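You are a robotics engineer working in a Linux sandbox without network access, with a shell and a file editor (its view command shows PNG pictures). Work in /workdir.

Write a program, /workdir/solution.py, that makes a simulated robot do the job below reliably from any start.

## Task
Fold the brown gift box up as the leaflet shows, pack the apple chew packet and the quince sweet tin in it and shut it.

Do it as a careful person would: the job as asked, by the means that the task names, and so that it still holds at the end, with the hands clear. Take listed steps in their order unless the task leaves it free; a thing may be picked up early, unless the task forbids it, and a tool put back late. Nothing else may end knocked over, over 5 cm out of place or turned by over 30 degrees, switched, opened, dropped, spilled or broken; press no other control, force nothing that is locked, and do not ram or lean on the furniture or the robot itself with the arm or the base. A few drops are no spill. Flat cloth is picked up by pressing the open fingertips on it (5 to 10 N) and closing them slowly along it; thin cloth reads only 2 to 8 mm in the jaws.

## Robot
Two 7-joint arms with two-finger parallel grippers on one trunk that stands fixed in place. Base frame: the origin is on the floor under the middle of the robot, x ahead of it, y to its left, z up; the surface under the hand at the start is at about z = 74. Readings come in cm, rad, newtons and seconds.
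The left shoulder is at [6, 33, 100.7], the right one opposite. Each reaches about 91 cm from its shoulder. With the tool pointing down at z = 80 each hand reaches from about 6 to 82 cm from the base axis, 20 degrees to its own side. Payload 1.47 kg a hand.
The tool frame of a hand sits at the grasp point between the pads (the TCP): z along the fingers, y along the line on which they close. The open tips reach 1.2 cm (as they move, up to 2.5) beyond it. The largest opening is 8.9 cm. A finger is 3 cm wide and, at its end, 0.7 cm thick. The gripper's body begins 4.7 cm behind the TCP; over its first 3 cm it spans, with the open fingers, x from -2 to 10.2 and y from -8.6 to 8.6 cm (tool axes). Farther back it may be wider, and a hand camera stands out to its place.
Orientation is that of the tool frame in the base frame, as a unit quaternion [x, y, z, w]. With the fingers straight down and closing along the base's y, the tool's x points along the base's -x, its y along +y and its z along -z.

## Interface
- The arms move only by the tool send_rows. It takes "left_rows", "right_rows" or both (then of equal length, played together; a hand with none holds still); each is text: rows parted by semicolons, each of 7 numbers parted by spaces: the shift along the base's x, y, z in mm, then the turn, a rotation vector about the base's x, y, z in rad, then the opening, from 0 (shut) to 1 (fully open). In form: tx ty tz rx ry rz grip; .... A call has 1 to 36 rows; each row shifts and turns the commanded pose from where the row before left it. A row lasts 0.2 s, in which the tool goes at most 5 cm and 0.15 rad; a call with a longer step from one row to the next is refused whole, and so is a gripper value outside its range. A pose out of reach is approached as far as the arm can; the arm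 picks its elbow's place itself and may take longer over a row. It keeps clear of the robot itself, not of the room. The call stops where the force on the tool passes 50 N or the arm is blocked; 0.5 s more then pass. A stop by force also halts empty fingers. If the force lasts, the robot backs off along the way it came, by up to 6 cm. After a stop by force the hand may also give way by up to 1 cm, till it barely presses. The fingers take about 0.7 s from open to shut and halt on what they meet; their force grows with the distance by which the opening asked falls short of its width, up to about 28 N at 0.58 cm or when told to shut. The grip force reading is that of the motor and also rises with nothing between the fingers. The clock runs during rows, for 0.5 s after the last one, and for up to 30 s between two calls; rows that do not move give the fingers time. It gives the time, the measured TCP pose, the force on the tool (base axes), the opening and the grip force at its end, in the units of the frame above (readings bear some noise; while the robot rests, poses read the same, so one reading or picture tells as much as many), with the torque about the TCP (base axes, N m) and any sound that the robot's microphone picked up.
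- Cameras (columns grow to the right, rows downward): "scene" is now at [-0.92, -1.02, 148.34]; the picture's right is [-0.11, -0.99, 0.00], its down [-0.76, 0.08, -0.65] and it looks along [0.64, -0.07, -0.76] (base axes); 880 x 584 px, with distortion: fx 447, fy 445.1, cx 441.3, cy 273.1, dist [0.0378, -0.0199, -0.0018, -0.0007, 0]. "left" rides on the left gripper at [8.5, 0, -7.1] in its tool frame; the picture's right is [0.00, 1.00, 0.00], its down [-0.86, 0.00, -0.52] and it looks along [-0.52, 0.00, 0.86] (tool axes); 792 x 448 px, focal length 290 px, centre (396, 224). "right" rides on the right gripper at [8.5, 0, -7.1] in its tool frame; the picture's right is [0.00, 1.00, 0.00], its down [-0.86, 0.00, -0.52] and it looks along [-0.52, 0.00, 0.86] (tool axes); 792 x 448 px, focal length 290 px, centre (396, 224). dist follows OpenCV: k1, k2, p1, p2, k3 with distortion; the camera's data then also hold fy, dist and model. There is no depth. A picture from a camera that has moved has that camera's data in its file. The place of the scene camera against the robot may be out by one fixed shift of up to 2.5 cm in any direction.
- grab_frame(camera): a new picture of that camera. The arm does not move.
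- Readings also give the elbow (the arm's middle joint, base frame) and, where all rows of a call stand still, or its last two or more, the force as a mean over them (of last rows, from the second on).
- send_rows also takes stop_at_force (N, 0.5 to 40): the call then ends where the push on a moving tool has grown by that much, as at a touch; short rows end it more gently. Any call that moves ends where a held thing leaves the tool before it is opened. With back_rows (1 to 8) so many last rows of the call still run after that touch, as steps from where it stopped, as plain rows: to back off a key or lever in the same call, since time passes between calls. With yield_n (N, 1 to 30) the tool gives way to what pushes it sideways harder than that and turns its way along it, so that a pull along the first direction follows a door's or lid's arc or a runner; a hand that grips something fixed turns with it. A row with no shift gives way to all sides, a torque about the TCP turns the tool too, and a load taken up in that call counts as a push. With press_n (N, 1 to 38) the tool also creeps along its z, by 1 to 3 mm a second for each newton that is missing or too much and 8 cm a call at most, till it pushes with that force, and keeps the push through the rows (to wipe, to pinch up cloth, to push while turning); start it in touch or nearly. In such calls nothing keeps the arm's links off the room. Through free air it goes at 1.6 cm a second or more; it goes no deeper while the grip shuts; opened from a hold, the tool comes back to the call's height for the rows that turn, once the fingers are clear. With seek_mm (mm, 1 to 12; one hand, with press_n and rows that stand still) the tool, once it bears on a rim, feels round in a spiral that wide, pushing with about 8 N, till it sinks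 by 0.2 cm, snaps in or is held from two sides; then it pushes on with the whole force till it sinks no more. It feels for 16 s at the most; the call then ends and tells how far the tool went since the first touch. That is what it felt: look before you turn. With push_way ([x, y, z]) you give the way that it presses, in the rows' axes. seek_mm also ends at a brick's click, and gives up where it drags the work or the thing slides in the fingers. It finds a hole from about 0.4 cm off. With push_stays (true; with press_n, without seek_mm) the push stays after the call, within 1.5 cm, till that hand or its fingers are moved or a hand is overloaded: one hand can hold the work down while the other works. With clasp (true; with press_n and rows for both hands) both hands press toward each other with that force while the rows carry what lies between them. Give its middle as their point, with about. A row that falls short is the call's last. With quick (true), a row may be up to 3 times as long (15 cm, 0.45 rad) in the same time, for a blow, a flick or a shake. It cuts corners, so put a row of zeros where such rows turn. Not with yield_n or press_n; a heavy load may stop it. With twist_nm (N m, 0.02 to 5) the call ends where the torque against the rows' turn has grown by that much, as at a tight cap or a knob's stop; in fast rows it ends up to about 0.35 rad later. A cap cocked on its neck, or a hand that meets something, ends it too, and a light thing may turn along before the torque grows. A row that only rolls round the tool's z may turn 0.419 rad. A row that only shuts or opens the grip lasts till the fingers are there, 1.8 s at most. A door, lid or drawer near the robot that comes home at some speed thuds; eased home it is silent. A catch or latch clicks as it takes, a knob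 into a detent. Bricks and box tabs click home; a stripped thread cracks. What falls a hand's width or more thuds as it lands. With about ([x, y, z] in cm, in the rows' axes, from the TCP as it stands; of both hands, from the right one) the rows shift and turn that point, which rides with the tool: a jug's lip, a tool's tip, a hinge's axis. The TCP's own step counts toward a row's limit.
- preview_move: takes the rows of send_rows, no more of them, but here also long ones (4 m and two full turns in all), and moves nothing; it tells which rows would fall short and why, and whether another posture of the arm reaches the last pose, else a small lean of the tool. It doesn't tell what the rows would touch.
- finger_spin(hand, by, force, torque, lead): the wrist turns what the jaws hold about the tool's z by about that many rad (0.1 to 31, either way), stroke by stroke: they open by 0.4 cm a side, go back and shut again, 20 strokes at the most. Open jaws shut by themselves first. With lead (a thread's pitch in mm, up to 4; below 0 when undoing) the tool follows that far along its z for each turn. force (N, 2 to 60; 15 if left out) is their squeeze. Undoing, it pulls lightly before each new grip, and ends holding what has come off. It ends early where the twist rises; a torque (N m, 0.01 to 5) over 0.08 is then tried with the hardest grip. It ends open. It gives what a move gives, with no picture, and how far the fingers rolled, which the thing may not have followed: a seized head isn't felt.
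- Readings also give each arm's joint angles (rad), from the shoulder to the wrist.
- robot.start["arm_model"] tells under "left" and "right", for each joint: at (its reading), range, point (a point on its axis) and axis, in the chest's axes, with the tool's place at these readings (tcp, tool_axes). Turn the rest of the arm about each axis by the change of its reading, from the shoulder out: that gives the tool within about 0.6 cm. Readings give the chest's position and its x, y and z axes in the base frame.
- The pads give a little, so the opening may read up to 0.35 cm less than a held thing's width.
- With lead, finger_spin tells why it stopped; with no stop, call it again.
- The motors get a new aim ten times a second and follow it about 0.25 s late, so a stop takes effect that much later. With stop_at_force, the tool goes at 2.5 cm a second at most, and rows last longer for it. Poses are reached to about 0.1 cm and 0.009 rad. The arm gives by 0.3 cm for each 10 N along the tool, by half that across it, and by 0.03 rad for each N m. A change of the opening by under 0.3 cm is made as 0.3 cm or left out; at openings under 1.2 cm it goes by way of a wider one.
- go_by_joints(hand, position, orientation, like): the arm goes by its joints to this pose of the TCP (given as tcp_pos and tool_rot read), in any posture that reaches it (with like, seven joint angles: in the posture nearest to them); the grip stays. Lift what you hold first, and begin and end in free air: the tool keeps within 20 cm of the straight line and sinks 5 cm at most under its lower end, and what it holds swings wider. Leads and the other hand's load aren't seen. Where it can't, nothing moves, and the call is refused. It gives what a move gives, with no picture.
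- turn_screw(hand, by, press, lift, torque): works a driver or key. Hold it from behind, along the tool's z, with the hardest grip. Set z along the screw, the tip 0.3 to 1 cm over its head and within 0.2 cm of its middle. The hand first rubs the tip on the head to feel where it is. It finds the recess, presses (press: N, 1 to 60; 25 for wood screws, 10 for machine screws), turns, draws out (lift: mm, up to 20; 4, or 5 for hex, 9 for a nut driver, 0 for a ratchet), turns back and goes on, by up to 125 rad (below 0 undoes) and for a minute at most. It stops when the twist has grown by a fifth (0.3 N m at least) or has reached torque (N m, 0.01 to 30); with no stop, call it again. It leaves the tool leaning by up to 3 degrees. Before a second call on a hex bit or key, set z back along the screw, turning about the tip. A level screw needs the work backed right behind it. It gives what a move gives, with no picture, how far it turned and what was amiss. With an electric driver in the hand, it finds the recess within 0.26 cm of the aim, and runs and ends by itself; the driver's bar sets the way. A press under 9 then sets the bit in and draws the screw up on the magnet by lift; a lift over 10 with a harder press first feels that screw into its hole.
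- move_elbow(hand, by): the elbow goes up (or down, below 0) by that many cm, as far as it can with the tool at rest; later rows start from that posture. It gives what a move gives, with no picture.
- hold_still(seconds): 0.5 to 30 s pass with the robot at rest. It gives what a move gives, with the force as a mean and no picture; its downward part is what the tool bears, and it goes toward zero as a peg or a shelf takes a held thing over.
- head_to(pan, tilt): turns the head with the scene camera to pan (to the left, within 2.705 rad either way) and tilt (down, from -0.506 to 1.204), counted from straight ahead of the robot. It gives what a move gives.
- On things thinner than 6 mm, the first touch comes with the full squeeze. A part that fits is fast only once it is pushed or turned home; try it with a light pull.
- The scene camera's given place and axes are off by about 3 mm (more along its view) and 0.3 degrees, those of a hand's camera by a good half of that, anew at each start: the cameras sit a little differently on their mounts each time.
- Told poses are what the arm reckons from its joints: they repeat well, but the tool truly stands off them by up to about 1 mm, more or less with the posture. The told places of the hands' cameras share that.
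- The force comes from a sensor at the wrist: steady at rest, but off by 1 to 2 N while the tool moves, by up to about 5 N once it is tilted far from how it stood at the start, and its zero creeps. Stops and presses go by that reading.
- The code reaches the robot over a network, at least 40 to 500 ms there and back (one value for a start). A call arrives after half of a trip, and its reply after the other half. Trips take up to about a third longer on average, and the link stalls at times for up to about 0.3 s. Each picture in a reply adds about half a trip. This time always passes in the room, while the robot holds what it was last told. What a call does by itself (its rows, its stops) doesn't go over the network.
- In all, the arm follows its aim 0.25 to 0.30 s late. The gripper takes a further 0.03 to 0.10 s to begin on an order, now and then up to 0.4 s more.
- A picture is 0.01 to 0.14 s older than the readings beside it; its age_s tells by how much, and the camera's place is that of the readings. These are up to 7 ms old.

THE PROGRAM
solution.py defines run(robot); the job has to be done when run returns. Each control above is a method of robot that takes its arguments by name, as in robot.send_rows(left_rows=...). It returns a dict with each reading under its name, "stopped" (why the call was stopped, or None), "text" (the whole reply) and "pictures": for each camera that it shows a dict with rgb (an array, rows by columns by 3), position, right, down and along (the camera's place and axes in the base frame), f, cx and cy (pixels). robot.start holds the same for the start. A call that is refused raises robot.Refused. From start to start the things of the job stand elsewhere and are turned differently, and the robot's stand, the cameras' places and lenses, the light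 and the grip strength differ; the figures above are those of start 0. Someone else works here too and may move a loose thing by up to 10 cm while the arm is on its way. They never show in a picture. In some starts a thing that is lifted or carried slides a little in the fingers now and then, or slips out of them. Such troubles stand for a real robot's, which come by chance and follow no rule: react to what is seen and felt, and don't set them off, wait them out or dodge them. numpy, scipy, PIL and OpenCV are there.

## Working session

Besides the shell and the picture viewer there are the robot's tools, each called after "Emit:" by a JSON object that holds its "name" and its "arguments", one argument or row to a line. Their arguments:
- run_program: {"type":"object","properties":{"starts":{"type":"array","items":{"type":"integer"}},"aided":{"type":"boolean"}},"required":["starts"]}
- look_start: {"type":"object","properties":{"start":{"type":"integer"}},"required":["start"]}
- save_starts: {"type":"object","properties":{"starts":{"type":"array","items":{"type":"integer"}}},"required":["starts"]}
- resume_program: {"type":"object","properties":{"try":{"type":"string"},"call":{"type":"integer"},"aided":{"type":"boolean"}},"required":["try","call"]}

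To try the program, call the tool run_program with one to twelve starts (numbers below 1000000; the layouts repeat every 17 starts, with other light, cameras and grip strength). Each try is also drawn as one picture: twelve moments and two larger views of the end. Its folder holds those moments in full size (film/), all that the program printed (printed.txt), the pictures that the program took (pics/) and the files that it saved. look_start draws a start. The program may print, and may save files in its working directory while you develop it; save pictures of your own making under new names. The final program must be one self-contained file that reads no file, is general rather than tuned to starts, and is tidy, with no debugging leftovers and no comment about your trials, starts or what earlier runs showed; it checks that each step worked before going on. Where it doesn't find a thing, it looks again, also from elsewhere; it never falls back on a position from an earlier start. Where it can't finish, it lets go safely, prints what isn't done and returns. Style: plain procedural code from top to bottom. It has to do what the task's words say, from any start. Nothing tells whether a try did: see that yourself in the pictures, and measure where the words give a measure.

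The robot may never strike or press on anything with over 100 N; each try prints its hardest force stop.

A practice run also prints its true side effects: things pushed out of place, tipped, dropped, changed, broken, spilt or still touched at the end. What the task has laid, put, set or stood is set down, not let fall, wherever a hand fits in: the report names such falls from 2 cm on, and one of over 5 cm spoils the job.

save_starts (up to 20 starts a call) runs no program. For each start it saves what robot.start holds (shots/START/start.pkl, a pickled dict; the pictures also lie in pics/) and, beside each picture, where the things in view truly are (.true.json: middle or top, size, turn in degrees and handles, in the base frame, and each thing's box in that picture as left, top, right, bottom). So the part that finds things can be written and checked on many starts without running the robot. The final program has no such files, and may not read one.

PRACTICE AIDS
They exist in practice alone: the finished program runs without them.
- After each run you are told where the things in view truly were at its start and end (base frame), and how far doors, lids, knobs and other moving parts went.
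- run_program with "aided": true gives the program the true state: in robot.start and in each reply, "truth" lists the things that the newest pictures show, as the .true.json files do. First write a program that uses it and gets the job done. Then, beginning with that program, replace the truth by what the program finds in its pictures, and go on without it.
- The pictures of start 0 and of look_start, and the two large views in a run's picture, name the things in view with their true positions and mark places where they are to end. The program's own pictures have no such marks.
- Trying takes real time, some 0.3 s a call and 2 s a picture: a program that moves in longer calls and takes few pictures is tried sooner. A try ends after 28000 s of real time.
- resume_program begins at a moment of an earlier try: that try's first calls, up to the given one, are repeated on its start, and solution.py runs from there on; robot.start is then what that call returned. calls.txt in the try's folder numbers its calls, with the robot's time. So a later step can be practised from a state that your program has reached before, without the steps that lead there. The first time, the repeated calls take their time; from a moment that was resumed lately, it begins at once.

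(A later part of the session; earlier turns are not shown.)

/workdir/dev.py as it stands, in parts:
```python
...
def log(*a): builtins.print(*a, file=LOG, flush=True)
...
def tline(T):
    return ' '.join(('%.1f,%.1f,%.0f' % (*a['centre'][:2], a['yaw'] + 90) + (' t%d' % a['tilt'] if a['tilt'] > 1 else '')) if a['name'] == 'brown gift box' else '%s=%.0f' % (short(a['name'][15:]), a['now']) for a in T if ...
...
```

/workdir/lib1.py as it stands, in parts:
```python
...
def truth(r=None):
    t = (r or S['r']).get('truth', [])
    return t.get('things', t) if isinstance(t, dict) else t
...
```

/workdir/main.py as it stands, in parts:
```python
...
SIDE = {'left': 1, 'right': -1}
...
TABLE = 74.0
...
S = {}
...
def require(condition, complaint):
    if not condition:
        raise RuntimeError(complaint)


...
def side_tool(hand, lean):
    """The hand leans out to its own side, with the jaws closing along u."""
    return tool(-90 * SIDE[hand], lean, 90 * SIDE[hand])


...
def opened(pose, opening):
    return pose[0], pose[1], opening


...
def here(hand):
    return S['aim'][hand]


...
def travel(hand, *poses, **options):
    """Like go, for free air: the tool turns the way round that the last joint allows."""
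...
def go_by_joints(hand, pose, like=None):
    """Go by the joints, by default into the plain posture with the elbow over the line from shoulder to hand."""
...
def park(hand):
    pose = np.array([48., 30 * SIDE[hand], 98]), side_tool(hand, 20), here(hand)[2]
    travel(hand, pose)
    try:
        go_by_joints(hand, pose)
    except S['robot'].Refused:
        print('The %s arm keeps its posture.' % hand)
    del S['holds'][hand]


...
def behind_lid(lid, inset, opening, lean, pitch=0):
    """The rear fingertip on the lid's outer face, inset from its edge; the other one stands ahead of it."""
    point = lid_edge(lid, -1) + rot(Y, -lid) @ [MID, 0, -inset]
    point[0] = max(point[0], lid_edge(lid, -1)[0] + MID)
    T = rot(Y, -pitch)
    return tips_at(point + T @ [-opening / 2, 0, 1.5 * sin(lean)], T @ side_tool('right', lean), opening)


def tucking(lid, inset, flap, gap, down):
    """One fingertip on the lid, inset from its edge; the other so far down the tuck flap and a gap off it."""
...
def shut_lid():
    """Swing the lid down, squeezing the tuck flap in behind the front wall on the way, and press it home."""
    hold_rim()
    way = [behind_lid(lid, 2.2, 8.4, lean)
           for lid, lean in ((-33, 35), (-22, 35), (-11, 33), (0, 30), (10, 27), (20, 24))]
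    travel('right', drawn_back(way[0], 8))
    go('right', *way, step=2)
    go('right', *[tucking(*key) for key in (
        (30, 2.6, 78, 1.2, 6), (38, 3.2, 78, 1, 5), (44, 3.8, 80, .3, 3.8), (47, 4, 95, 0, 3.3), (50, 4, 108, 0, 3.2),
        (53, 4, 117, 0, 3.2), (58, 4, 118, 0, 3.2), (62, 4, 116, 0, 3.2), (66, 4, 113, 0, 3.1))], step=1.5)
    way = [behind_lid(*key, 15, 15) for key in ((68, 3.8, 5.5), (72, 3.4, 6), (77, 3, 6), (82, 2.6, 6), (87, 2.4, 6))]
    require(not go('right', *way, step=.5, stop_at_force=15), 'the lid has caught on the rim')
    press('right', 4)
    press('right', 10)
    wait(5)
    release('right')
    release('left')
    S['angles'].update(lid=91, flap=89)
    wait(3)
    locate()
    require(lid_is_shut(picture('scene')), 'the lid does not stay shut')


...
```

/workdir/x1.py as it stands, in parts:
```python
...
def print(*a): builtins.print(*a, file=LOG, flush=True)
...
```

```bash
cd /workdir; python - <<'E'
s=open('main.py').read()
old="""    pose = np.array([48., 30 * SIDE[hand], 98]), side_tool(hand, 20), here(hand)[2]
    travel(hand, pose)
    try:
        go_by_joints(hand, pose)
"""
new="""    \"\"\"Go aside and into the plain posture; a wrist at the end of its range unwinds on the way by the joints.\"\"\"
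    pose = np.array([48., 30 * SIDE[hand], 98]), side_tool(hand, 20), here(hand)[2]
    try:
        travel(hand, pose)
    except RuntimeError:
        require(not S['readings']['stopped'] and here(hand)[0][2] > TABLE + 12, 'the %s hand cannot get clear' % hand)
    try:
        go_by_joints(hand, pose)
"""
assert old in s
open('main.py','w').write(s.replace(old,new))
E
awk 'length>120' main.py; cat ex_move.py; cat main.py dev.py ex_move.py > solution.py; python -c "import ast;ast.parse(open('solution.py').read())"
```

```text
# ---- experiment: the box is displaced between steps without the program's knowledge
MOVES = ('raising the back wall', 'creasing the back wall', 'folding the left ears', 'folding the left side wall', 'folding the left wing', 'packing the quince sweet tin', 'shutting the lid')
_att2 = attempt
def attempt(what, *a):
    if what in MOVES:
        clear_hands(); locate()
        rng = D.setdefault('rng', np.random.default_rng(int(S['readings']['clock'] * 1000)))
        C, R = S['C'], S['R']
        far = 7 if 'left top' in S['angles'] else 4
        d = np.array([rng.uniform(1, 5), rng.choice([-1, 1]) * far, 0]); t = rng.uniform(-8, 8)
        hand = 'right' if 'right top' in S['angles'] else 'left'
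        (hold_side if hand == 'right' else hold_front)(hand)
        p, Q, o = here(hand); T = rot(Z, t)
        go(hand, (S['C'] + d + T @ (p - S['C']), T @ Q, o), step=1.5, turn=.05)
        release(hand); S['C'], S['R'] = C, R
        log('MOVED', what, d, round(t))
    return _att2(what, *a)
```

Emit:
{"name": "run_program", "arguments": {
  "starts": [207],
  "aided": true
}}

```text
start 207: the program ran to its end; ended at 1222 s after 524 calls; force stops 0; side effects: none; picture: runs/044_start207/film.png
truly, at the start (base frame, cm): brown gift box middle [58.5, 4.5, 74.1], turned -94.0 degrees; apple chew packet middle [74.2, -37.3, 74.9], turned -94.0 degrees; brown gift box inside top [58.9, 4.4, 74.3], turned -94.0 degrees; quince sweet tin middle [68.0, 39.0, 74.9], turned -49.0 degrees; brown gift box left front ear middle [51.0, 15.9, 74.1], turned to -0.0 degrees (shut 90.0, open 0.0); brown gift box left inner wall middle [59.8, 23.0, 74.1], turned to 0.0 degrees (shut 90.0, open 0.0); brown gift box left wall top middle [59.6, 19.7, 74.1], turned to 0.0 degrees (shut 90.0, open 0.0); brown gift box left outer wall middle [59.4, 16.3, 74.1], turned to -0.0 degrees (shut 90.0, open 0.0); brown gift box front wall middle [50.1, 5.1, 74.1], turned to 0.0 degrees (shut 90.0, open 0.0); brown gift box left back ear middle [67.6, 14.7, 74.1], turned to 0.0 degrees (shut 90.0, open 0.0); brown gift box back wall middle [67.0, 3.9, 74.1], turned to -0.0 degrees (shut 90.0, open 0.0); brown gift box left lid wing middle [76.0, 13.2, 74.1], turned to 0.0 degrees (shut 90.0, open 0.0); brown gift box right front ear middle [49.5, -5.8, 74.1], turned to -0.0 degrees (shut 90.0, open 0.0); brown gift box lid middle [75.2, 3.3, 74.1], turned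 to -0.0 degrees (shut 90.0, open 0.0); brown gift box right outer wall middle [57.7, -7.4, 74.1], turned to -0.0 degrees (shut 90.0, open 0.0)
truly, at the end (base frame, cm): brown gift box middle [54.2, -0.9, 74.1], turned -90.0 degrees; apple chew packet middle [54.5, -0.9, 75.2], turned -91.0 degrees; brown gift box inside top [54.6, -0.9, 74.3], turned -90.0 degrees; quince sweet tin middle [54.4, -1.9, 77.0], turned -91.0 degrees; brown gift box right wall top middle [54.1, -9.4, 80.3], turned to 82.3 degrees (shut 90.0, open 0.0); brown gift box left wall top middle [54.2, 7.6, 80.2], turned to 92.9 degrees (shut 90.0, open 0.0); brown gift box right front ear middle [51.1, -9.4, 77.1], turned to 89.5 degrees (shut 90.0, open 0.0); brown gift box right outer wall middle [54.1, -9.7, 77.2], turned to 89.6 degrees (shut 90.0, open 0.0); brown gift box right inner wall middle [54.1, -9.0, 77.3], turned to 96.9 degrees (shut 90.0, open 0.0); brown gift box right lid wing middle [54.2, -8.4, 77.8], turned to 95.2 degrees (shut 90.0, open 0.0); brown gift box left front ear middle [51.2, 7.7, 77.1], turned to 89.5 degrees (shut 90.0, open 0.0); brown gift box left outer wall middle [54.2, 8.0, 77.2], turned to 89.6 degrees (shut 90.0, open 0.0); brown gift box left inner wall middle [54.2, 7.3, 77.2], turned to 86.4 degrees (shut 90.0, open 0.0); brown gift box left lid wing middle [54.3, 6.6, 77.8], turned to 95.3 degrees (shut 90.0, open 0.0); brown gift box left back ear middle [57.2, 7.6, 77.0], turned to 89.5 degrees (shut 90.0, open 0.0); brown gift box lid middle [54.2, -0.9, 80.0], turned to 91.4 degrees (shut 90.0, open 0.0)
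truly, parts that move: brown gift box left front ear turns from 90 (shut) to 0 (open) degrees: -0 at the start, -0 to 142.9 on the way, 89.5 at the end; brown gift box left inner wall turns from 90 (shut) to 0 (open) degrees: 0 at the start, 0 to 108.9 on the way, 86.4 at the end; brown gift box left wall top turns from 90 (shut) to 0 (open) degrees: 0 at the start, -0.2 to 99.3 on the way, 92.9 at the end; brown gift box left outer wall turns from 90 (shut) to 0 (open) degrees: -0 at the start, -0 to 90.4 on the way, 89.6 at the end; brown gift box front wall turns from 90 (shut) to 0 (open) degrees: 0 at the start, 0 to 127.4 on the way, 89.4 at the end; brown gift box left back ear turns from 90 (shut) to 0 (open) degrees: 0 at the start, -19.4 to 141.9 on the way, 89.5 at the end; brown gift box back wall turns from 90 (shut) to 0 (open) degrees: -0 at the start, -0.4 to 144.8 on the way, 91 at the end; brown gift box left lid wing turns from 90 (shut) to 0 (open) degrees: 0 at the start, 0 to 166.5 on the way, 95.3 at the end
While shutting the lid: the lid does not stay shut.
The box is folded, packed and shut.
```

```bash
cd /workdir; cp main.py solution.py; cat dev.py; tail -45 runs/044_start207/log.txt | cut -c1-220; ls runs/044_start207/pics | tail -12
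```

```text
# ---- dev logging
import pickle, inspect, builtins, time, traceback
np.set_printoptions(precision=2, suppress=True, linewidth=200)
LOG = open('log.txt', 'w'); D = {'n': 0, 'calls': 0, 'seen': {}, 'margin': 9}
LIM = np.array([[-3.054, 3.054], [-2.02, 2.06], [-3.054, 3.054], [-0.05, 3.159], [-3.054, 3.054], [-1.658, 3.107], [-3.054, 3.054]])
def log(*a): builtins.print(*a, file=LOG, flush=True)
def print(*a): builtins.print(*a); log('PRINT', *a)
def truth(r):
    t = r.get('truth', []); return t.get('things', t) if isinstance(t, dict) else t
def short(n): return ''.join(w[0] for w in n.replace('wall', '').replace('lid wing', 'wing').replace('tuck flap', 'P').split())
def tline(T):
    return ' '.join(('%.1f,%.1f,%.0f' % (*a['centre'][:2], a['yaw'] + 90) + (' t%d' % a['tilt'] if a['tilt'] > 1 else '')) if a['name'] == 'brown gift box' else '%s=%.0f' % (short(a['name'][15:]), a['now']) for a in T if a['name'] == 'brown gift box' or 'now' in a and abs(a['now']) > 2.9)
def who():
    return '<'.join(f.function for f in inspect.stack(0)[2:8] if f.function not in ('go', 'call', '_call', 'attempt', 'run', '_run', '<module>', 'step'))[:40]
_call = call
def call(control, **k):
    r = _call(control, **k); D['calls'] += 1
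    D['seen'].update({a['name']: a for a in truth(r)})
    h = k.get('hand') or ('left' if 'left_rows' in k else 'right' if 'right_rows' in k else None)
    if h:
        q = np.array(r[h + '_joint angles']); m = np.minimum(q - LIM[:, 0], LIM[:, 1] - q)
        log('. %d %.0fs %s %s p%s F%s w%.2f g%.0f q%s | %s' % (D['calls'], r['clock'], who(), h[0], np.round(r[h + '_tcp_pos'], 1), np.round(r[h + '_force']), r[h + '_width'], r[h + '_grip_force'], q.round(1), tline(truth(r))))
        if m.min() < .1: log('LIMIT', who(), h, q)
    if r.get('heard'): log('HEARD', D['calls'], r['heard'])
    if r['stopped']: log('STOP', D['calls'], who(), r['stopped'][:70])
    for key in r:
        if 'reach' in key: log('REACH', D['calls'], who(), str(r[key])[:130])
    if control == 'grab_frame':
        D['n'] += 1; p = dict(r['pictures'][k['camera']]); p['rgb'] = cv2.imencode('.png', p['rgb'])[1]
        pickle.dump(dict(pics={k['camera']: p}, truth={a['name']: a for a in truth(r)}, seen=dict(D['seen']), S={n: v for n, v in S.items() if n not in ('robot', 'readings')}, where=who()), open('d%02d.pkl' % D['n'], 'wb'))
    return r
_fit = fit_box
def fit_box(*a):
    f = _fit(*a); D.setdefault('fits', []).append('%.2f,%.2f,%.1f q%.0f' % (*f[0][:2], heading(f[1][:, 0]), f[2])); return f
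_locate = locate
def locate(expected=None, camera='scene'):
    b = '%.2f,%.2f,%.1f' % (*S['C'][:2], heading(S['R'][:, 0])); D['fits'] = []
    try: return _locate(expected, camera)
    finally: log('LOC d%d' % D['n'], who(), 'was', b, 'fit', D['fits'][0], 'far', D['fits'][1].split()[1], {short(n): int(S['angles'][n]) for n in expected or {}}, '|', tline(truth(S['readings'])))
_find = find_item
def find_item(pic, name, level):
    f = _find(pic, name, level); t = D['seen'].get(name)
    log('ITEM d%d' % D['n'], name[:5], f and (f[0], round(f[1])), t and (t['centre'], t['yaw'])); return f
_attempt = attempt
def attempt(what, *a):
    log('STEP', what, 'call', D['calls'], '%.0fs' % S['readings']['clock'])
    pickle.dump({n: v for n, v in S.items() if n not in ('robot', 'readings')}, open('s%d.pkl' % D['calls'], 'wb'))
    ok = _attempt(what, *a)
    if what == 'finding the box' and ok: log('SURVEY', D['fits'], S['C'], heading(S['R'][:, 0]), S['edge'], S['scene error'][1], tline(D['seen'].values()))
    return ok
. 476 1108s travel<park<release<bring_home r p[ 48.1 -30.   98.1] F[-0. -0.  2.] w2.36 g0 q[ 0.  -0.2 -0.1  2.2  0.4  1.2 -1.8] | 54.2,0.1,0 lw=95 rw=95 lt=87 rt=82 lfe=90 lo=90 rfe=90 ro=90 li=92 ri=97 lbe=90 rbe=90
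. 477 1110s go_by_joints<park<release<bring_home r p[ 48. -30.  98.] F[-0. -0.  2.] w2.36 g0 q[ 0.2 -0.2 -0.3  2.2  0.3  1.2 -1.8] | 54.2,0.1,0 lw=95 rw=95 lt=87 rt=82 lfe=90 rfe=90 lo=90 ro=90 li=92 ri=97 lbe=90 rbe=90
. 478 1114s travel<approach<hold_rim<shut_lid l p[54.  17.7 84. ] F[ 1. -0.  0.] w1.48 g0 q[ 1.8 -1.7 -1.7  2.1 -0.7  0.8 -2.8] | 54.2,0.1,0 lt=87 lo=90 li=92 lw=95 lfe=90 lbe=90 l=-25 f=90 b=90 P=72 rw=95 rt=82
LOC d77 approach<hold_rim<shut_lid was 54.00,0.00,0.0 fit 53.80,-0.06,-0.4 q108 far q108 {} | 54.2,0.1,0 lt=87 lo=90 li=92 lw=95 lfe=90 lbe=90 l=-25 f=90 b=90 P=72 rw=95 rt=82
. 480 1120s hold_rim<shut_lid l p[54.  12.6 81.2] F[-0. -1.  0.] w1.48 g0 q[ 1.9 -1.7 -1.8  2.1 -0.8  0.7 -2.8] | 54.2,0.1,0 lt=87 lo=90 li=92 lfe=90 lbe=90 lw=95 f=90 b=90 l=-25 P=72 ri=97 rt=82
. 481 1121s hold_rim<shut_lid l p[54.  10.6 80.9] F[0. 0. 1.] w1.48 g0 q[ 2.  -1.7 -1.8  2.1 -0.8  0.7 -2.8] | 54.2,-0.3,0 lt=87 lo=90 li=92 lfe=90 lbe=90 lw=95 f=90 b=90 l=-25 P=72 ri=97 rt=82
. 482 1123s press<hold_rim<shut_lid l p[54.  10.6 80.4] F[-3.  3. 21.] w1.80 g9 q[ 2.  -1.8 -1.8  2.1 -0.8  0.7 -2.8] | 54.2,-0.3,0 lt=92 lo=90 li=89 lfe=90 lbe=90 lw=95 f=90 b=90 l=-25 P=72 ri=97 rt=82
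. 483 1126s travel<shut_lid r p[60.9 -7.  95.7] F[-0. -0.  2.] w8.44 g0 q[ 0.3  0.4 -0.1  1.7  0.7  1.  -1.7] | 54.2,-0.3,0 lt=94 lo=90 li=86 lfe=90 lbe=90 P=72 lw=95 rw=95 f=90 l=-25 b=90 rt=82
. 484 1129s shut_lid r p[52.5 -1.9 90. ] F[ 1. -1.  3.] w8.48 g1 q[ 0.5  0.3 -0.   2.   0.6  0.8 -1.5] | 54.2,-0.4,0 P=77 lt=94 lo=90 li=86 lfe=90 lbe=90 lw=95 l=19 rw=95 rt=82 f=90 b=91
. 485 1133s shut_lid r p[50.4 -2.  84.7] F[-2.  0.  4.] w4.28 g1 q[ 0.6  0.2  0.1  2.4  0.6  0.1 -1.6] | 54.2,-0.4,0 lt=94 lw=95 P=107 lo=90 li=86 lfe=90 l=64 lbe=90 f=90 rw=95 rt=82 rfe=90
. 486 1135s shut_lid r p[47.9 -1.8 82.6] F[ 2. -1.  6.] w6.12 g2 q[ 0.8  0.2 -0.2  2.3  0.4  0.2 -1.3] | 54.2,-0.4,0 lt=94 lo=90 lw=95 P=66 li=86 lfe=90 lbe=90 f=90 l=83 rw=95 rfe=90 rt=82
. 487 1136s press<shut_lid r p[47.8 -1.8 82.6] F[-1. -1.  6.] w6.12 g1 q[ 0.8  0.2 -0.2  2.3  0.4  0.2 -1.3] | 54.2,-0.4,0 lt=94 lo=90 lw=95 P=66 li=86 lfe=90 lbe=90 f=90 l=83 rw=95 rfe=90 rt=82
. 488 1138s press<shut_lid r p[47.8 -1.8 82.4] F[-1. -2.  8.] w6.12 g2 q[ 0.8  0.2 -0.2  2.3  0.4  0.2 -1.3] | 54.2,-0.4,0 lt=94 lo=90 P=59 lw=95 li=86 lfe=90 lbe=90 f=90 l=84 rfe=90 rw=95 rt=82
. 490 1145s travel<unload<release<shut_lid r p[47.8 -1.8 84.5] F[-0. -0.  2.] w6.08 g1 q[ 0.8  0.2 -0.2  2.3  0.3  0.3 -1.2] | 54.2,-0.4,0 lt=94 P=62 lw=95 lo=90 li=86 lfe=90 lbe=90 l=70 f=90 rw=95 rt=82 rfe=90
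. 491 1146s release<shut_lid r p[45.8 -3.9 92. ] F[-1.  0.  2.] w6.04 g0 q[ 0.9 -0.1 -0.2  2.4  0.1  0.5 -1.1] | 54.2,-0.4,0 lt=94 lw=95 lo=90 li=86 lfe=90 lbe=90 P=62 l=52 f=90 b=91 rw=95 rt=82
. 492 1148s travel<park<release<shut_lid r p[ 48. -30.  98.] F[-0. -0.  2.] w6.04 g0 q[ 0.7 -0.2 -0.7  2.2  0.2  1.1 -1.7] | 54.2,-0.4,0 lt=94 lw=95 lo=90 li=86 lfe=90 lbe=90 l=52 f=90 b=91 P=62 rw=95 ri=97
. 493 1150s go_by_joints<park<release<shut_lid r p[ 48. -30.  98.] F[-1. -0.  2.] w6.04 g0 q[ 0.2 -0.2 -0.3  2.2  0.3  1.1 -1.8] | 54.2,-0.4,0 lt=94 lw=95 lo=90 li=86 lfe=90 lbe=90 l=52 f=90 b=91 P=62 rw=95 ri=97
. 494 1151s travel<unload<release<shut_lid l p[54.  10.6 81.1] F[ 0. -0.  0.] w1.48 g1 q[ 2.  -1.7 -1.8  2.1 -0.8  0.7 -2.8] | 54.2,-0.4,0 lt=93 lw=95 lo=90 li=86 lfe=90 lbe=90 l=52 f=90 b=91 P=62 rw=95 ri=97
. 495 1153s release<shut_lid l p[54.  17.8 84.5] F[ 0. -0.  0.] w1.48 g0 q[ 1.8 -1.7 -1.7  2.1 -0.7  0.8 -2.8] | 54.2,-0.4,0 lt=93 lw=95 lo=90 li=86 lfe=90 lbe=90 l=52 P=62 f=90 b=91 rw=95 rt=82
. 496 1156s travel<park<release<shut_lid l p[48.  30.  97.9] F[0. 0. 0.] w1.48 g0 q[ 1.4 -0.7 -1.2  2.2 -0.3  1.2 -1.2] | 54.2,-0.4,0 rw=95 rt=82 lw=95 lt=93 rfe=90 ro=90 lfe=90 ri=97 lo=90 li=86 rbe=90 lbe=90
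. 497 1158s go_by_joints<park<release<shut_lid l p[48. 30. 98.] F[0. 0. 1.] w1.48 g0 q[ 0.2 -0.2 -0.3  2.2  0.3  1.2 -1.8] | 54.2,-0.4,0 rw=95 rt=82 lw=95 lt=93 rfe=90 ro=90 lfe=90 ri=97 lo=90 li=86 rbe=90 lbe=90
LOC d78 shut_lid was 53.90,-0.38,-0.2 fit 54.30,-0.46,-1.4 q83 far q83 {} | 54.2,-0.4,0 rw=95 rt=82 lw=95 lt=93 rfe=90 ro=90 lfe=90 ri=97 lo=90 li=86 rbe=90 lbe=90
PRINT While shutting the lid: the lid does not stay shut.
LOC d80 search_box<bring_home was 54.10,-0.42,-0.8 fit 54.30,-0.50,-1.8 q84 far q84 {} | 54.2,-0.4,0 rw=95 rt=82 lw=95 lt=93 rfe=90 ro=90 lfe=90 ri=97 lo=90 li=86 rbe=90 lbe=90
. 502 1173s travel<approach<hold_rim<shut_lid l p[54.6 17.1 84.2] F[ 0. -1.  0.] w1.48 g0 q[ 1.8 -1.7 -1.7  2.1 -0.7  0.8 -2.8] | 54.2,-0.4,0 lt=93 lw=95 lo=90 li=86 lbe=90 lfe=90 l=52 P=62 b=91 f=90 rw=95 rt=82
LOC d81 approach<hold_rim<shut_lid was 54.20,-0.46,-1.3 fit 54.26,-0.52,-0.7 q82 far q82 {} | 54.2,-0.4,0 lt=93 lw=95 lo=90 li=86 lbe=90 lfe=90 l=52 P=62 b=91 f=90 rw=95 rt=82
. 504 1177s hold_rim<shut_lid l p[54.4 12.2 81.1] F[ 0. -1.  0.] w1.48 g0 q[ 1.9 -1.7 -1.8  2.1 -0.8  0.7 -2.8] | 54.2,-0.4,0 lt=93 lw=95 lo=90 li=86 lbe=90 lfe=90 l=52 b=91 f=90 P=62 rw=95 ri=97
. 505 1178s hold_rim<shut_lid l p[54.4 10.1 80.8] F[ 1. -0.  1.] w1.48 g0 q[ 2.  -1.7 -1.8  2.1 -0.8  0.7 -2.8] | 54.1,-0.8,0 lt=93 lw=95 lo=90 li=86 lbe=90 lfe=90 l=51 b=91 f=90 P=62 rw=95 ri=97
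. 506 1180s press<hold_rim<shut_lid l p[54.4 10.1 80.4] F[-2.  1. 23.] w1.76 g10 q[ 2.  -1.8 -1.8  2.1 -0.8  0.7 -2.8] | 54.1,-0.8,0 lt=93 lw=95 lo=90 li=86 lbe=90 lfe=90 l=51 b=91 f=90 P=62 rw=95 ri=97
. 507 1183s travel<shut_lid r p[61.1 -7.5 95.7] F[-0.  0.  2.] w8.44 g0 q[ 0.3  0.4 -0.1  1.7  0.8  1.  -1.7] | 54.1,-0.8,0 lt=94 lw=95 lo=90 li=86 lbe=90 lfe=90 l=51 b=91 f=90 P=62 rw=95 rt=82
. 508 1186s shut_lid r p[52.8 -2.2 90. ] F[-0.  0.  2.] w8.44 g0 q[ 0.5  0.3 -0.1  2.   0.6  0.8 -1.5] | 54.1,-0.8,0 lt=94 lw=95 lo=90 li=86 lbe=90 lfe=90 P=62 l=51 rw=95 rt=82 b=91 f=90
. 509 1189s shut_lid r p[50.6 -2.4 84.7] F[-4.  0.  3.] w4.08 g1 q[ 0.6  0.2  0.1  2.4  0.6  0.1 -1.6] | 54.2,-0.8,0 lt=94 lw=95 lo=90 li=86 P=111 lbe=90 lfe=90 l=74 f=90 rw=95 rt=82 rfe=90
. 510 1192s shut_lid r p[48.2 -2.1 82.4] F[1. 0. 4.] w6.04 g1 q[ 0.8  0.2 -0.1  2.3  0.4  0.2 -1.3] | 54.2,-0.8,0 lt=94 lo=90 lw=95 li=86 P=95 lbe=90 lfe=90 f=90 l=85 rw=95 rfe=90 rt=82
. 511 1193s press<shut_lid r p[48.2 -2.1 82.4] F[1. 0. 4.] w6.00 g1 q[ 0.8  0.2 -0.1  2.3  0.4  0.2 -1.3] | 54.2,-0.8,0 lt=94 lo=90 lw=95 li=86 P=95 lbe=90 lfe=90 f=90 l=85 rw=95 rfe=90 rt=82
. 512 1194s press<shut_lid r p[48.1 -2.1 82. ] F[0. 1. 5.] w6.00 g1 q[ 0.8  0.3 -0.1  2.3  0.4  0.2 -1.3] | 54.2,-0.8,0 lt=94 lo=90 lw=95 li=86 P=92 lbe=90 f=90 lfe=90 l=88 rfe=90 rw=95 rt=82
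. 514 1201s travel<unload<release<shut_lid r p[48.  -2.1 83.6] F[-0.  0.  2.] w5.96 g0 q[ 0.8  0.2 -0.2  2.3  0.3  0.2 -1.2] | 54.2,-0.8,0 lt=94 lo=90 li=86 lw=95 lbe=90 lfe=90 f=89 P=88 l=92 rt=82 rfe=90 rw=95
. 515 1203s release<shut_lid r p[46.1 -4.2 91. ] F[-0.  0.  2.] w5.96 g0 q[ 0.8 -0.  -0.2  2.4  0.1  0.4 -1.1] | 54.2,-0.8,0 lt=94 lo=90 li=86 lw=95 lbe=90 lfe=90 l=91 b=91 P=88 f=89 rt=82 rfe=90
. 516 1205s travel<park<release<shut_lid r p[ 48. -30.  98.] F[-0.  0.  2.] w5.96 g0 q[ 0.6 -0.2 -0.6  2.2  0.3  1.1 -1.8] | 54.2,-0.8,0 lt=94 lo=90 li=86 lw=95 lbe=90 lfe=90 l=91 b=91 P=88 f=89 rw=95 ri=97
. 517 1206s go_by_joints<park<release<shut_lid r p[ 48. -30.  98.] F[-0.  0.  2.] w5.96 g0 q[ 0.3 -0.2 -0.3  2.2  0.3  1.1 -1.8] | 54.2,-0.8,0 lt=94 lo=90 li=86 lw=95 lbe=90 lfe=90 l=91 b=91 P=88 f=89 rw=95 ri=97
. 518 1207s travel<unload<release<shut_lid l p[54.4 10.1 81.2] F[ 0. -1.  0.] w1.40 g0 q[ 2.  -1.7 -1.8  2.1 -0.8  0.7 -2.8] | 54.2,-0.9,0 lt=93 lo=90 lw=95 li=86 lbe=90 lfe=90 l=91 b=91 P=88 f=89 rw=95 ri=97
. 519 1209s release<shut_lid l p[54.5 17.4 84.6] F[ 0. -0. -0.] w1.40 g0 q[ 1.8 -1.7 -1.7  2.1 -0.7  0.9 -2.8] | 54.2,-0.9,0 lt=93 lo=90 li=86 lbe=90 lfe=90 lw=95 l=91 b=91 P=88 f=89 rw=95 rt=82
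. 520 1213s travel<park<release<shut_lid l p[47.9 30.  98.1] F[-0. -0.  1.] w1.40 g0 q[ 1.4 -0.7 -1.2  2.2 -0.3  1.2 -1.2] | 54.2,-0.9,0 rt=82 lt=93 rfe=90 ro=90 ri=97 rw=95 rbe=90 lfe=90 lo=90 li=86 lw=95 lbe=90
. 521 1215s go_by_joints<park<release<shut_lid l p[48. 30. 98.] F[ 0. -0.  1.] w1.40 g0 q[ 0.2 -0.2 -0.3  2.2  0.3  1.2 -1.8] | 54.2,-0.9,0 rt=82 lt=93 rfe=90 ro=90 ri=97 rw=95 lfe=90 rbe=90 lo=90 li=86 lw=95 lbe=90
LOC d82 shut_lid was 54.22,-0.84,-1.0 fit 53.82,-0.70,-0.6 q87 far q87 {} | 54.2,-0.9,0 rt=82 lt=93 rfe=90 ro=90 ri=97 rw=95 rbe=90 lfe=90 lo=90 li=86 lw=95 lbe=90
PRINT The box is folded, packed and shut.
532_scene.json
532_scene.png
533_scene.json
533_scene.png
534_scene.json
534_scene.png
536_scene.json
536_scene.png
556_scene.json
556_scene.png
557_scene.json
557_scene.png
```

View /workdir/runs/044_start207/film.png

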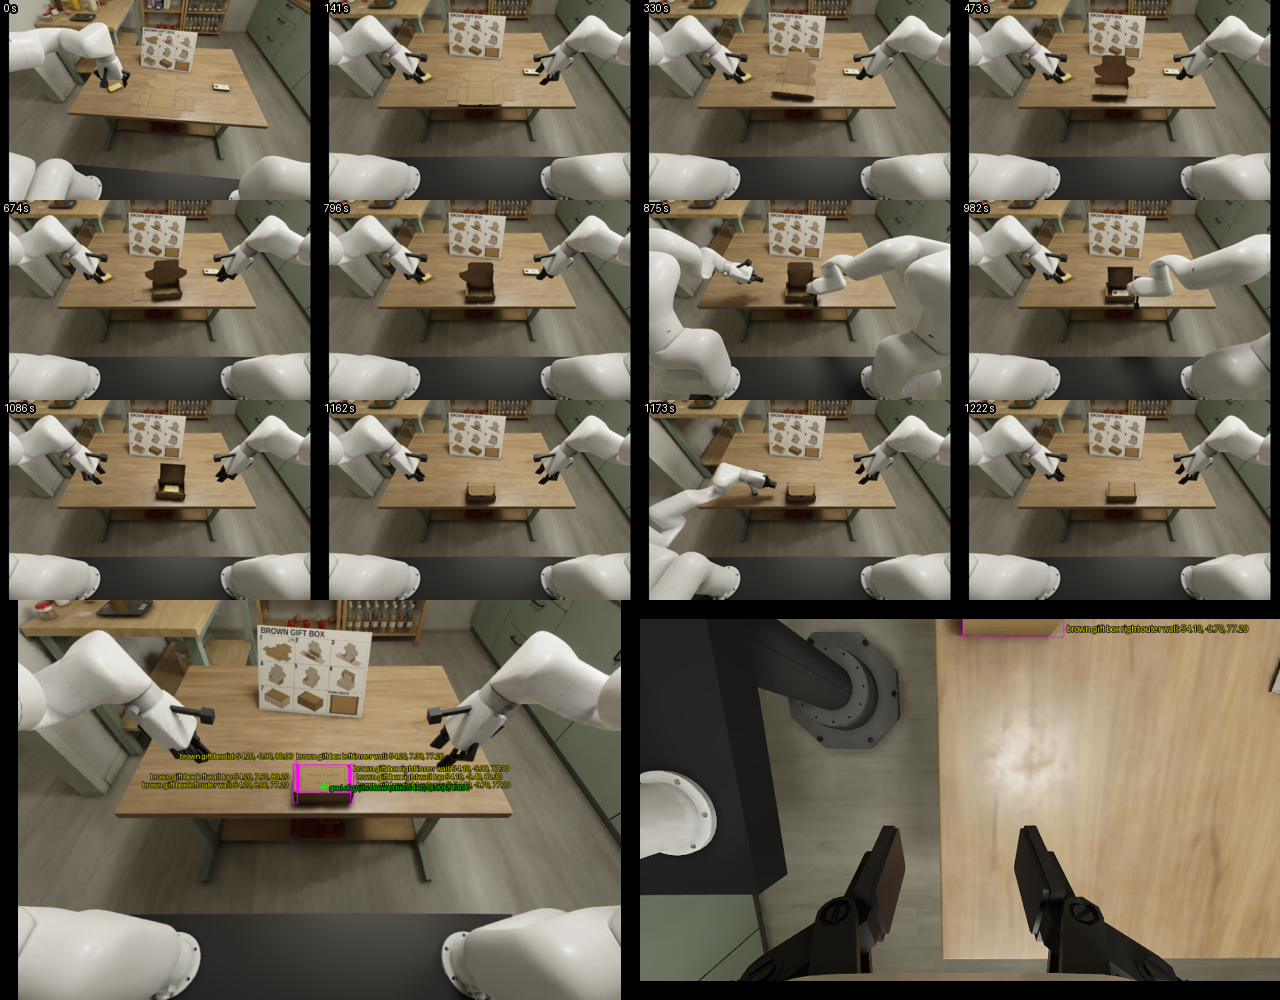

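```bash
cd /workdir; for d in runs/04[0-4]_start*; do [ -f $d/log.txt ] || continue; python - $d <<'E'
import sys,re
L=open(sys.argv[1]+'/log.txt').read().split('\n')
i=[k for k,l in enumerate(L) if l.startswith('STEP shutting')]
if i:
    L=L[i[0]:]
    loc=[l for l in L if l.startswith('LOC') and 'hold_rim' in l]
    if loc:
        m=re.search(r'was ([\d.]+),.* fit ([\d.]+),',loc[0])
        out=[]
        for l in [l for l in L if re.search(r's shut_lid r',l)][:3]:
            t=l.split('|')[1]
            g=lambda n:(re.search(r' %s=(-?\d+)'%n,t) or [0,'-'])[1]
            out.append('%s x%s w%s l=%s P=%s b=%s'%(re.search(r'F\[.*?\]',l)[0].replace(' ',''),t.split(',')[0],re.search(r'w([\d.]+)',l)[1],g('l'),g('P'),g('b')))
        print(sys.argv[1][5:],'est %.2f'%((float(m[1])+float(m[2]))/2),' | '.join(out[1:]))
E
done
```

```text
040_start401 est 53.81 F[1.-0.2.] x 53.9 w4.41 l=63 P=109 b=- | F[2.-0.2.] x 53.9 w6.12 l=84 P=96 b=-
040_start404 est 53.79 F[-2.1.3.] x 54.0 w4.37 l=63 P=107 b=- | F[2.-0.2.] x 54.0 w6.11 l=84 P=95 b=-
042_start206 est 53.88 F[1.-1.3.] x 54.0 w4.20 l=62 P=114 b=- | F[2.0.2.] x 54.0 w6.00 l=85 P=94 b=-
042_start207 est 53.63 F[-2.-1.5.] x 53.9 w4.32 l=62 P=111 b=- | F[1.-1.4.] x 53.9 w6.12 l=84 P=95 b=-
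042_start318 est 53.86 F[-1.2.2.] x 54.0 w4.21 l=64 P=110 b=- | F[1.0.3.] x 54.0 w6.05 l=85 P=94 b=-
042_start401 est 53.66 F[1.2.2.] x 53.9 w4.45 l=64 P=108 b=- | F[2.-0.3.] x 53.9 w6.08 l=85 P=94 b=-
042_start501 est 53.47 F[-1.1.3.] x 53.8 w4.21 l=64 P=107 b=- | F[2.1.3.] x 53.8 w6.09 l=85 P=95 b=-
042_start502 est 53.47 F[1.1.2.] x 53.6 w4.24 l=63 P=113 b=- | F[3.-0.2.] x 53.6 w6.08 l=85 P=94 b=-
042_start503 est 53.53 F[-2.1.4.] x 53.8 w4.19 l=64 P=107 b=- | F[1.0.3.] x 53.8 w6.08 l=84 P=95 b=-
042_start504 est 54.31 F[-1.2.2.] x 54.4 w4.36 l=64 P=108 b=- | F[2.1.1.] x 54.4 w6.08 l=85 P=94 b=-
042_start506 est 53.74 F[2.0.4.] x 53.7 w4.19 l=62 P=116 b=- | F[1.0.2.] x 53.7 w6.04 l=85 P=94 b=-
042_start507 est 53.87 F[-1.2.2.] x 54.0 w4.17 l=64 P=110 b=- | F[-0.1.2.] x 54.0 w6.05 l=84 P=95 b=-
042_start508 est 53.43 F[-2.2.4.] x 53.7 w4.40 l=63 P=106 b=- | F[2.0.3.] x 53.7 w6.08 l=84 P=95 b=-
042_start509 est 53.96 F[1.-0.3.] x 54.2 w4.24 l=63 P=110 b=- | F[2.0.3.] x 54.2 w6.08 l=84 P=95 b=-
043_start206 est 54.04 F[0.-0.4.] x 54.1 w4.20 l=62 P=113 b=- | F[3.0.4.] x 54.1 w6.08 l=83 P=96 b=-
043_start318 est 53.93 F[-2.0.4.] x 54.0 w4.28 l=63 P=110 b=- | F[1.0.3.] x 54.0 w6.05 l=84 P=95 b=-
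044_start207 est 53.90 F[-2.0.4.] x 54.2 w4.28 l=64 P=107 b=- | F[2.-1.6.] x 54.2 w6.12 l=83 P=66 b=-
```

```bash
cd /workdir; cat ex_res.py; echo ----; cat mk2.py; echo ----; grep "^STEP" runs/044_start207/log.txt | tail -3; ls runs/044_start207/s*.pkl | tail -3; grep -n "" runs/044_start207/calls.txt | sed -n 468,482p | cut -c1-140
```

```text
# ---- experiment
STATE = pickle.loads(%STATE%)
%EXTRA%
def run(robot):
    S.clear(); S.update(STATE); S.update(robot=robot, readings=dict(robot.start))
    for step in STEPS[%FIRST%:%LAST%]:
        if not attempt(*step): print('FAILED'); break
    clear_hands(); picture('scene')
----
import sys
run,call,first,last=sys.argv[1:5]
extra=open(sys.argv[5]).read() if len(sys.argv)>5 else ''
t=open('ex_res.py').read().replace('%FIRST%',first).replace('%LAST%',last).replace('%EXTRA%',extra).replace('%STATE%',repr(open('runs/%s/s%s.pkl'%(run,call),'rb').read()))
open('solution.py','w').write(open('main.py').read()+open('dev.py').read()+t)
----
STEP packing the apple chew packet call 392 924s
STEP packing the quince sweet tin call 425 998s
STEP shutting the lid call 467 1086s
runs/044_start207/s425.pkl
runs/044_start207/s467.pkl
runs/044_start207/s69.pkl
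468:468 1085.6 s grab_frame
469:469 1093.4 s send_rows
470:470 1093.5 s grab_frame
471:471 1099.4 s send_rows
472:472 1100.6 s send_rows
473:473 1102.4 s send_rows
474:474 1103.4 s send_rows
475:475 1104.8 s send_rows
476:476 1108.5 s send_rows
477:477 1109.5 s go_by_joints
478:478 1114.4 s send_rows
479:479 1114.5 s grab_frame
480:480 1119.6 s send_rows
481:481 1121.2 s send_rows
482:482 1123.0 s send_rows
```

```bash
cd /workdir; cp main.py pre_lid.py; cat > ex_bias.py <<'E'
BIAS = %s
_hr = hold_rim
def hold_rim():
    _hr()
    t = D['seen']['brown gift box']['centre']
    S['C'] = np.array([t[0] + BIAS, S['C'][1], S['C'][2]]); log('BIAS', BIAS, S['C'])
E
sed 's/%s/-.45/' ex_bias.py > tmp/b.py; python mk2.py 044_start207 467 14 15 tmp/b.py
```

```text
(no output)
```

Emit:
{"name": "resume_program", "arguments": {
  "try": "044_start207",
  "call": 467,
  "aided": true
}}

```text
start 207: the program ran to its end; ended at 1167 s after 34 calls; force stops 0; side effects: none; picture: runs/045_start207/film.png
truly, at the start (base frame, cm): brown gift box middle [58.5, 4.5, 74.1], turned -94.0 degrees; apple chew packet middle [74.2, -37.3, 74.9], turned -94.0 degrees; brown gift box inside top [58.9, 4.4, 74.3], turned -94.0 degrees; quince sweet tin middle [68.0, 39.0, 74.9], turned -49.0 degrees; brown gift box left front ear middle [51.0, 15.9, 74.1], turned to -0.0 degrees (shut 90.0, open 0.0); brown gift box left inner wall middle [59.8, 23.0, 74.1], turned to 0.0 degrees (shut 90.0, open 0.0); brown gift box left wall top middle [59.6, 19.7, 74.1], turned to 0.0 degrees (shut 90.0, open 0.0); brown gift box left outer wall middle [59.4, 16.3, 74.1], turned to -0.0 degrees (shut 90.0, open 0.0); brown gift box front wall middle [50.1, 5.1, 74.1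], turned to 0.0 degrees (shut 90.0, open 0.0); brown gift box left back ear middle [67.6, 14.7, 74.1], turned to 0.0 degrees (shut 90.0, open 0.0); brown gift box back wall middle [67.0, 3.9, 74.1], turned to -0.0 degrees (shut 90.0, open 0.0); brown gift box left lid wing middle [76.0, 13.2, 74.1], turned to 0.0 degrees (shut 90.0, open 0.0); brown gift box right front ear middle [49.5, -5.8, 74.1], turned to -0.0 degrees (shut 90.0, open 0.0); brown gift box lid middle [75.2, 3.3, 74.1], turned to -0.0 degrees (shut 90.0, open 0.0); brown gift box right outer wall middle [57.7, -7.4, 74.1], turned to -0.0 degrees (shut 90.0, open 0.0)
truly, at the end (base frame, cm): brown gift box middle [54.2, -0.4, 74.1], turned -90.0 degrees; apple chew packet middle [54.5, -0.5, 75.2], turned -91.0 degrees; brown gift box inside top [54.6, -0.4, 74.3], turned -90.0 degrees; quince sweet tin middle [54.4, -1.8, 77.0], turned -91.0 degrees; brown gift box right wall top middle [54.2, -8.9, 80.3], turned to 82.4 degrees (shut 90.0, open 0.0); brown gift box left wall top middle [54.2, 8.1, 80.2], turned to 93.2 degrees (shut 90.0, open 0.0); brown gift box right front ear middle [51.1, -8.9, 77.1], turned to 89.5 degrees (shut 90.0, open 0.0); brown gift box right outer wall middle [54.2, -9.3, 77.2], turned to 89.6 degrees (shut 90.0, open 0.0); brown gift box right inner wall middle [54.2, -8.5, 77.3], turned to 96.8 degrees (shut 90.0, open 0.0); brown gift box left front ear middle [51.2, 8.1, 77.1], turned to 89.5 degrees (shut 90.0, open 0.0); brown gift box left outer wall middle [54.2, 8.4, 77.2], turned to 89.6 degrees (shut 90.0, open 0.0); brown gift box right lid wing middle [54.3, -7.9, 77.8], turned to 95.2 degrees (shut 90.0, open 0.0); brown gift box left inner wall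 middle [54.2, 7.7, 77.2], turned to 86.2 degrees (shut 90.0, open 0.0); brown gift box right back ear middle [57.2, -8.9, 77.0], turned to 89.5 degrees (shut 90.0, open 0.0); brown gift box left lid wing middle [54.3, 7.1, 77.8], turned to 95.3 degrees (shut 90.0, open 0.0); brown gift box left back ear middle [57.2, 8.1, 77.0], turned to 89.5 degrees (shut 90.0, open 0.0)
truly, parts that move: brown gift box left front ear turns from 90 (shut) to 0 (open) degrees: -0 at the start, -0 to 142.9 on the way, 89.5 at the end; brown gift box left inner wall turns from 90 (shut) to 0 (open) degrees: 0 at the start, 0 to 108.9 on the way, 86.2 at the end; brown gift box left wall top turns from 90 (shut) to 0 (open) degrees: 0 at the start, -0.2 to 99.3 on the way, 93.2 at the end; brown gift box left outer wall turns from 90 (shut) to 0 (open) degrees: -0 at the start, -0 to 90.4 on the way, 89.6 at the end; brown gift box front wall turns from 90 (shut) to 0 (open) degrees: 0 at the start, 0 to 127.4 on the way, 89.2 at the end; brown gift box left back ear turns from 90 (shut) to 0 (open) degrees: 0 at the start, -19.4 to 141.9 on the way, 89.5 at the end; brown gift box back wall turns from 90 (shut) to 0 (open) degrees: -0 at the start, -0.4 to 144.8 on the way, 91.2 at the end; brown gift box left lid wing turns from 90 (shut) to 0 (open) degrees: 0 at the start, 0 to 166.5 on the way, 95.3 at the end
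```

```bash
cd /workdir; cat > lidlog.sh <<'E'
grep -E "BIAS|PRINT|STOP|s shut_lid r|press<shut_lid" runs/$1/log.txt | sed -E 's/ q\[[^]]*\]//; s/ (l|r)(t|o|i|fe|be|w)=-?[0-9]+//g' | cut -c1-150
E
sh lidlog.sh 045_start207
```

```text
BIAS -0.45 [53.75 -0.42 74.  ]
. 17 1131s shut_lid r p[52.3 -2.1 90. ] F[ 1. -0.  2.] w8.44 g0 | 54.2,-0.4,0 P=77 l=20 f=90 b=91
. 18 1133s shut_lid r p[50.3 -2.2 84.8] F[2. 1. 4.] w4.20 g3 | 54.2,-0.4,0 P=107 l=64 f=90
. 19 1136s shut_lid r p[47.6 -2.  82.4] F[ 1. -0.  4.] w6.04 g2 | 54.2,-0.4,0 P=95 f=90 l=84
. 20 1137s press<shut_lid r p[47.6 -2.  82.4] F[1. 0. 3.] w6.00 g1 | 54.2,-0.4,0 P=95 f=90 l=84
. 21 1138s press<shut_lid r p[47.6 -2.  81.8] F[-1. -0.  4.] w6.00 g1 | 54.2,-0.4,0 P=91 f=89 l=88
```

```bash
cd /workdir; sed 's/%s/-.3/' ex_bias.py > tmp/b.py; cat >> tmp/b.py <<'E'
_go = go
def go(hand, *poses, **k):
    if k.get('stop_at_force') == 15:
        _go(hand, opened(here(hand), poses[0][2])); log('. jaws first', tline(truth(S['readings'])), 'BIAS')
    return _go(hand, *poses, **k)
E
python mk2.py 044_start207 467 14 15 tmp/b.py
```

```text
(no output)
```

Emit:
{"name": "resume_program", "arguments": {
  "try": "044_start207",
  "call": 467,
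  "aided": true
}}

```text
start 207: the program ran to its end; ended at 1167 s after 35 calls; force stops 0; side effects: none; picture: runs/046_start207/film.png
truly, at the start (base frame, cm): brown gift box middle [58.5, 4.5, 74.1], turned -94.0 degrees; apple chew packet middle [74.2, -37.3, 74.9], turned -94.0 degrees; brown gift box inside top [58.9, 4.4, 74.3], turned -94.0 degrees; quince sweet tin middle [68.0, 39.0, 74.9], turned -49.0 degrees; brown gift box left front ear middle [51.0, 15.9, 74.1], turned to -0.0 degrees (shut 90.0, open 0.0); brown gift box left inner wall middle [59.8, 23.0, 74.1], turned to 0.0 degrees (shut 90.0, open 0.0); brown gift box left wall top middle [59.6, 19.7, 74.1], turned to 0.0 degrees (shut 90.0, open 0.0); brown gift box left outer wall middle [59.4, 16.3, 74.1], turned to -0.0 degrees (shut 90.0, open 0.0); brown gift box front wall middle [50.1, 5.1, 74.1], turned to 0.0 degrees (shut 90.0, open 0.0); brown gift box left back ear middle [67.6, 14.7, 74.1], turned to 0.0 degrees (shut 90.0, open 0.0); brown gift box back wall middle [67.0, 3.9, 74.1], turned to -0.0 degrees (shut 90.0, open 0.0); brown gift box left lid wing middle [76.0, 13.2, 74.1], turned to 0.0 degrees (shut 90.0, open 0.0); brown gift box right front ear middle [49.5, -5.8, 74.1], turned to -0.0 degrees (shut 90.0, open 0.0); brown gift box lid middle [75.2, 3.3, 74.1], turned to -0.0 degrees (shut 90.0, open 0.0); brown gift box right outer wall middle [57.7, -7.4, 74.1], turned to -0.0 degrees (shut 90.0, open 0.0)
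truly, at the end (base frame, cm): brown gift box right wall top middle [54.2, -8.9, 80.3], turned to 82.7 degrees (shut 90.0, open 0.0); brown gift box left wall top middle [54.1, 8.2, 80.2], turned to 93.1 degrees (shut 90.0, open 0.0); brown gift box right outer wall middle [54.2, -9.2, 77.2], turned to 89.6 degrees (shut 90.0, open 0.0); brown gift box right inner wall middle [54.2, -8.5, 77.3], turned to 96.6 degrees (shut 90.0, open 0.0); brown gift box left outer wall middle [54.1, 8.5, 77.2], turned to 89.6 degrees (shut 90.0, open 0.0); brown gift box left inner wall middle [54.1, 7.8, 77.2], turned to 86.2 degrees (shut 90.0, open 0.0); brown gift box lid middle [54.2, -0.3, 80.0], turned to 91.2 degrees (shut 90.0, open 0.0); brown gift box front wall middle [48.7, -0.4, 77.2], turned to 89.2 degrees (shut 90.0, open 0.0); brown gift box tuck flap middle [49.0, -0.4, 77.1], turned to 88.4 degrees (shut 90.0, open 0.0)
truly, parts that move: brown gift box left front ear turns from 90 (shut) to 0 (open) degrees: -0 at the start, -0 to -0 on the way, -0 at the end; brown gift box left inner wall turns from 90 (shut) to 0 (open) degrees: 0 at the start, 0 to 92.1 on the way, 86.2 at the end; brown gift box left wall top turns from 90 (shut) to 0 (open) degrees: 0 at the start, 0 to 94.3 on the way, 93.1 at the end; brown gift box left outer wall turns from 90 (shut) to 0 (open) degrees: -0 at the start, -0 to 90.4 on the way, 89.6 at the end; brown gift box front wall turns from 90 (shut) to 0 (open) degrees: 0 at the start, 0 to 89.6 on the way, 89.2 at the end; brown gift box left back ear turns from 90 (shut) to 0 (open) degrees: 0 at the start, 0 to 0 on the way, 0 at the end; brown gift box back wall turns from 90 (shut) to 0 (open) degrees: -0 at the start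, -0 to 91.3 on the way, 91.2 at the end; brown gift box left lid wing turns from 90 (shut) to 0 (open) degrees: 0 at the start, 0 to 95.5 on the way, 95.4 at the end
```

```bash
cd /workdir; sh lidlog.sh 046_start207
```

```text
BIAS -0.3 [53.8  -0.35 74.  ]
. 17 1129s shut_lid r p[52.4 -1.9 90. ] F[ 1. -1.  2.] w8.44 g0 | 54.2,-0.3,0 P=77 l=19 f=90 b=91
. 18 1132s shut_lid r p[50.4 -2.  84.8] F[-1. -0.  5.] w4.32 g2 | 54.2,-0.3,0 P=108 l=63 f=90 b=91
. 19 1133s shut_lid r p[50.4 -2.1 84.7] F[-1.  0.  3.] w5.52 g0 | 54.2,-0.3,0 P=106 l=60 f=90 b=91
. jaws first 54.2,-0.3,0 P=106 l=60 f=90 b=91 BIAS
. 20 1135s shut_lid r p[47.7 -1.8 82.4] F[2. 0. 4.] w6.12 g2 | 54.2,-0.3,0 P=95 f=90 l=84 b=91
. 21 1136s press<shut_lid r p[47.7 -1.8 82.4] F[2. 0. 4.] w6.12 g2 | 54.2,-0.3,0 P=95 f=90 l=84 b=91
. 22 1138s press<shut_lid r p[47.7 -1.8 81.9] F[-1.  0.  4.] w6.08 g0 | 54.2,-0.3,0 P=91 f=89 l=88 b=91
```

```bash
cd /workdir; python - <<'E'
s=open('main.py').read()
old=s[s.index("    go('right', *[tucking(*key) for key in ("):s.index("    require(not go('right', *way, step=.5, stop_at_force=15)")]
new="""    go('right', *[tucking(*key) for key in (
        (30, 2.6, 78, 1.2, 6), (38, 3.2, 78, 1, 5), (44, 3.8, 80, .3, 3.8), (47, 4, 95, 0, 3.3), (50, 4, 108, 0, 3.2),
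        (53, 4, 117, 0, 3.2), (58, 4, 118, 0, 3.2), (62, 4, 116, 0, 3.2), (66, 4, 113, 0, 3.1), (70, 4, 109, 0, 2.7))],
       step=1.5)
    way = [behind_lid(*key, 15, 15)
           for key in ((73, 3.7, 4.7), (77, 3.2, 5.1), (80, 2.8, 5.6), (83, 2.6, 6), (87, 2.4, 6))]
"""
open('main.py','w').write(s.replace(old,new))
E
awk 'length>120' main.py; python mk2.py 044_start207 467 14 15 tmp/b.py
```

```text
(no output)
```

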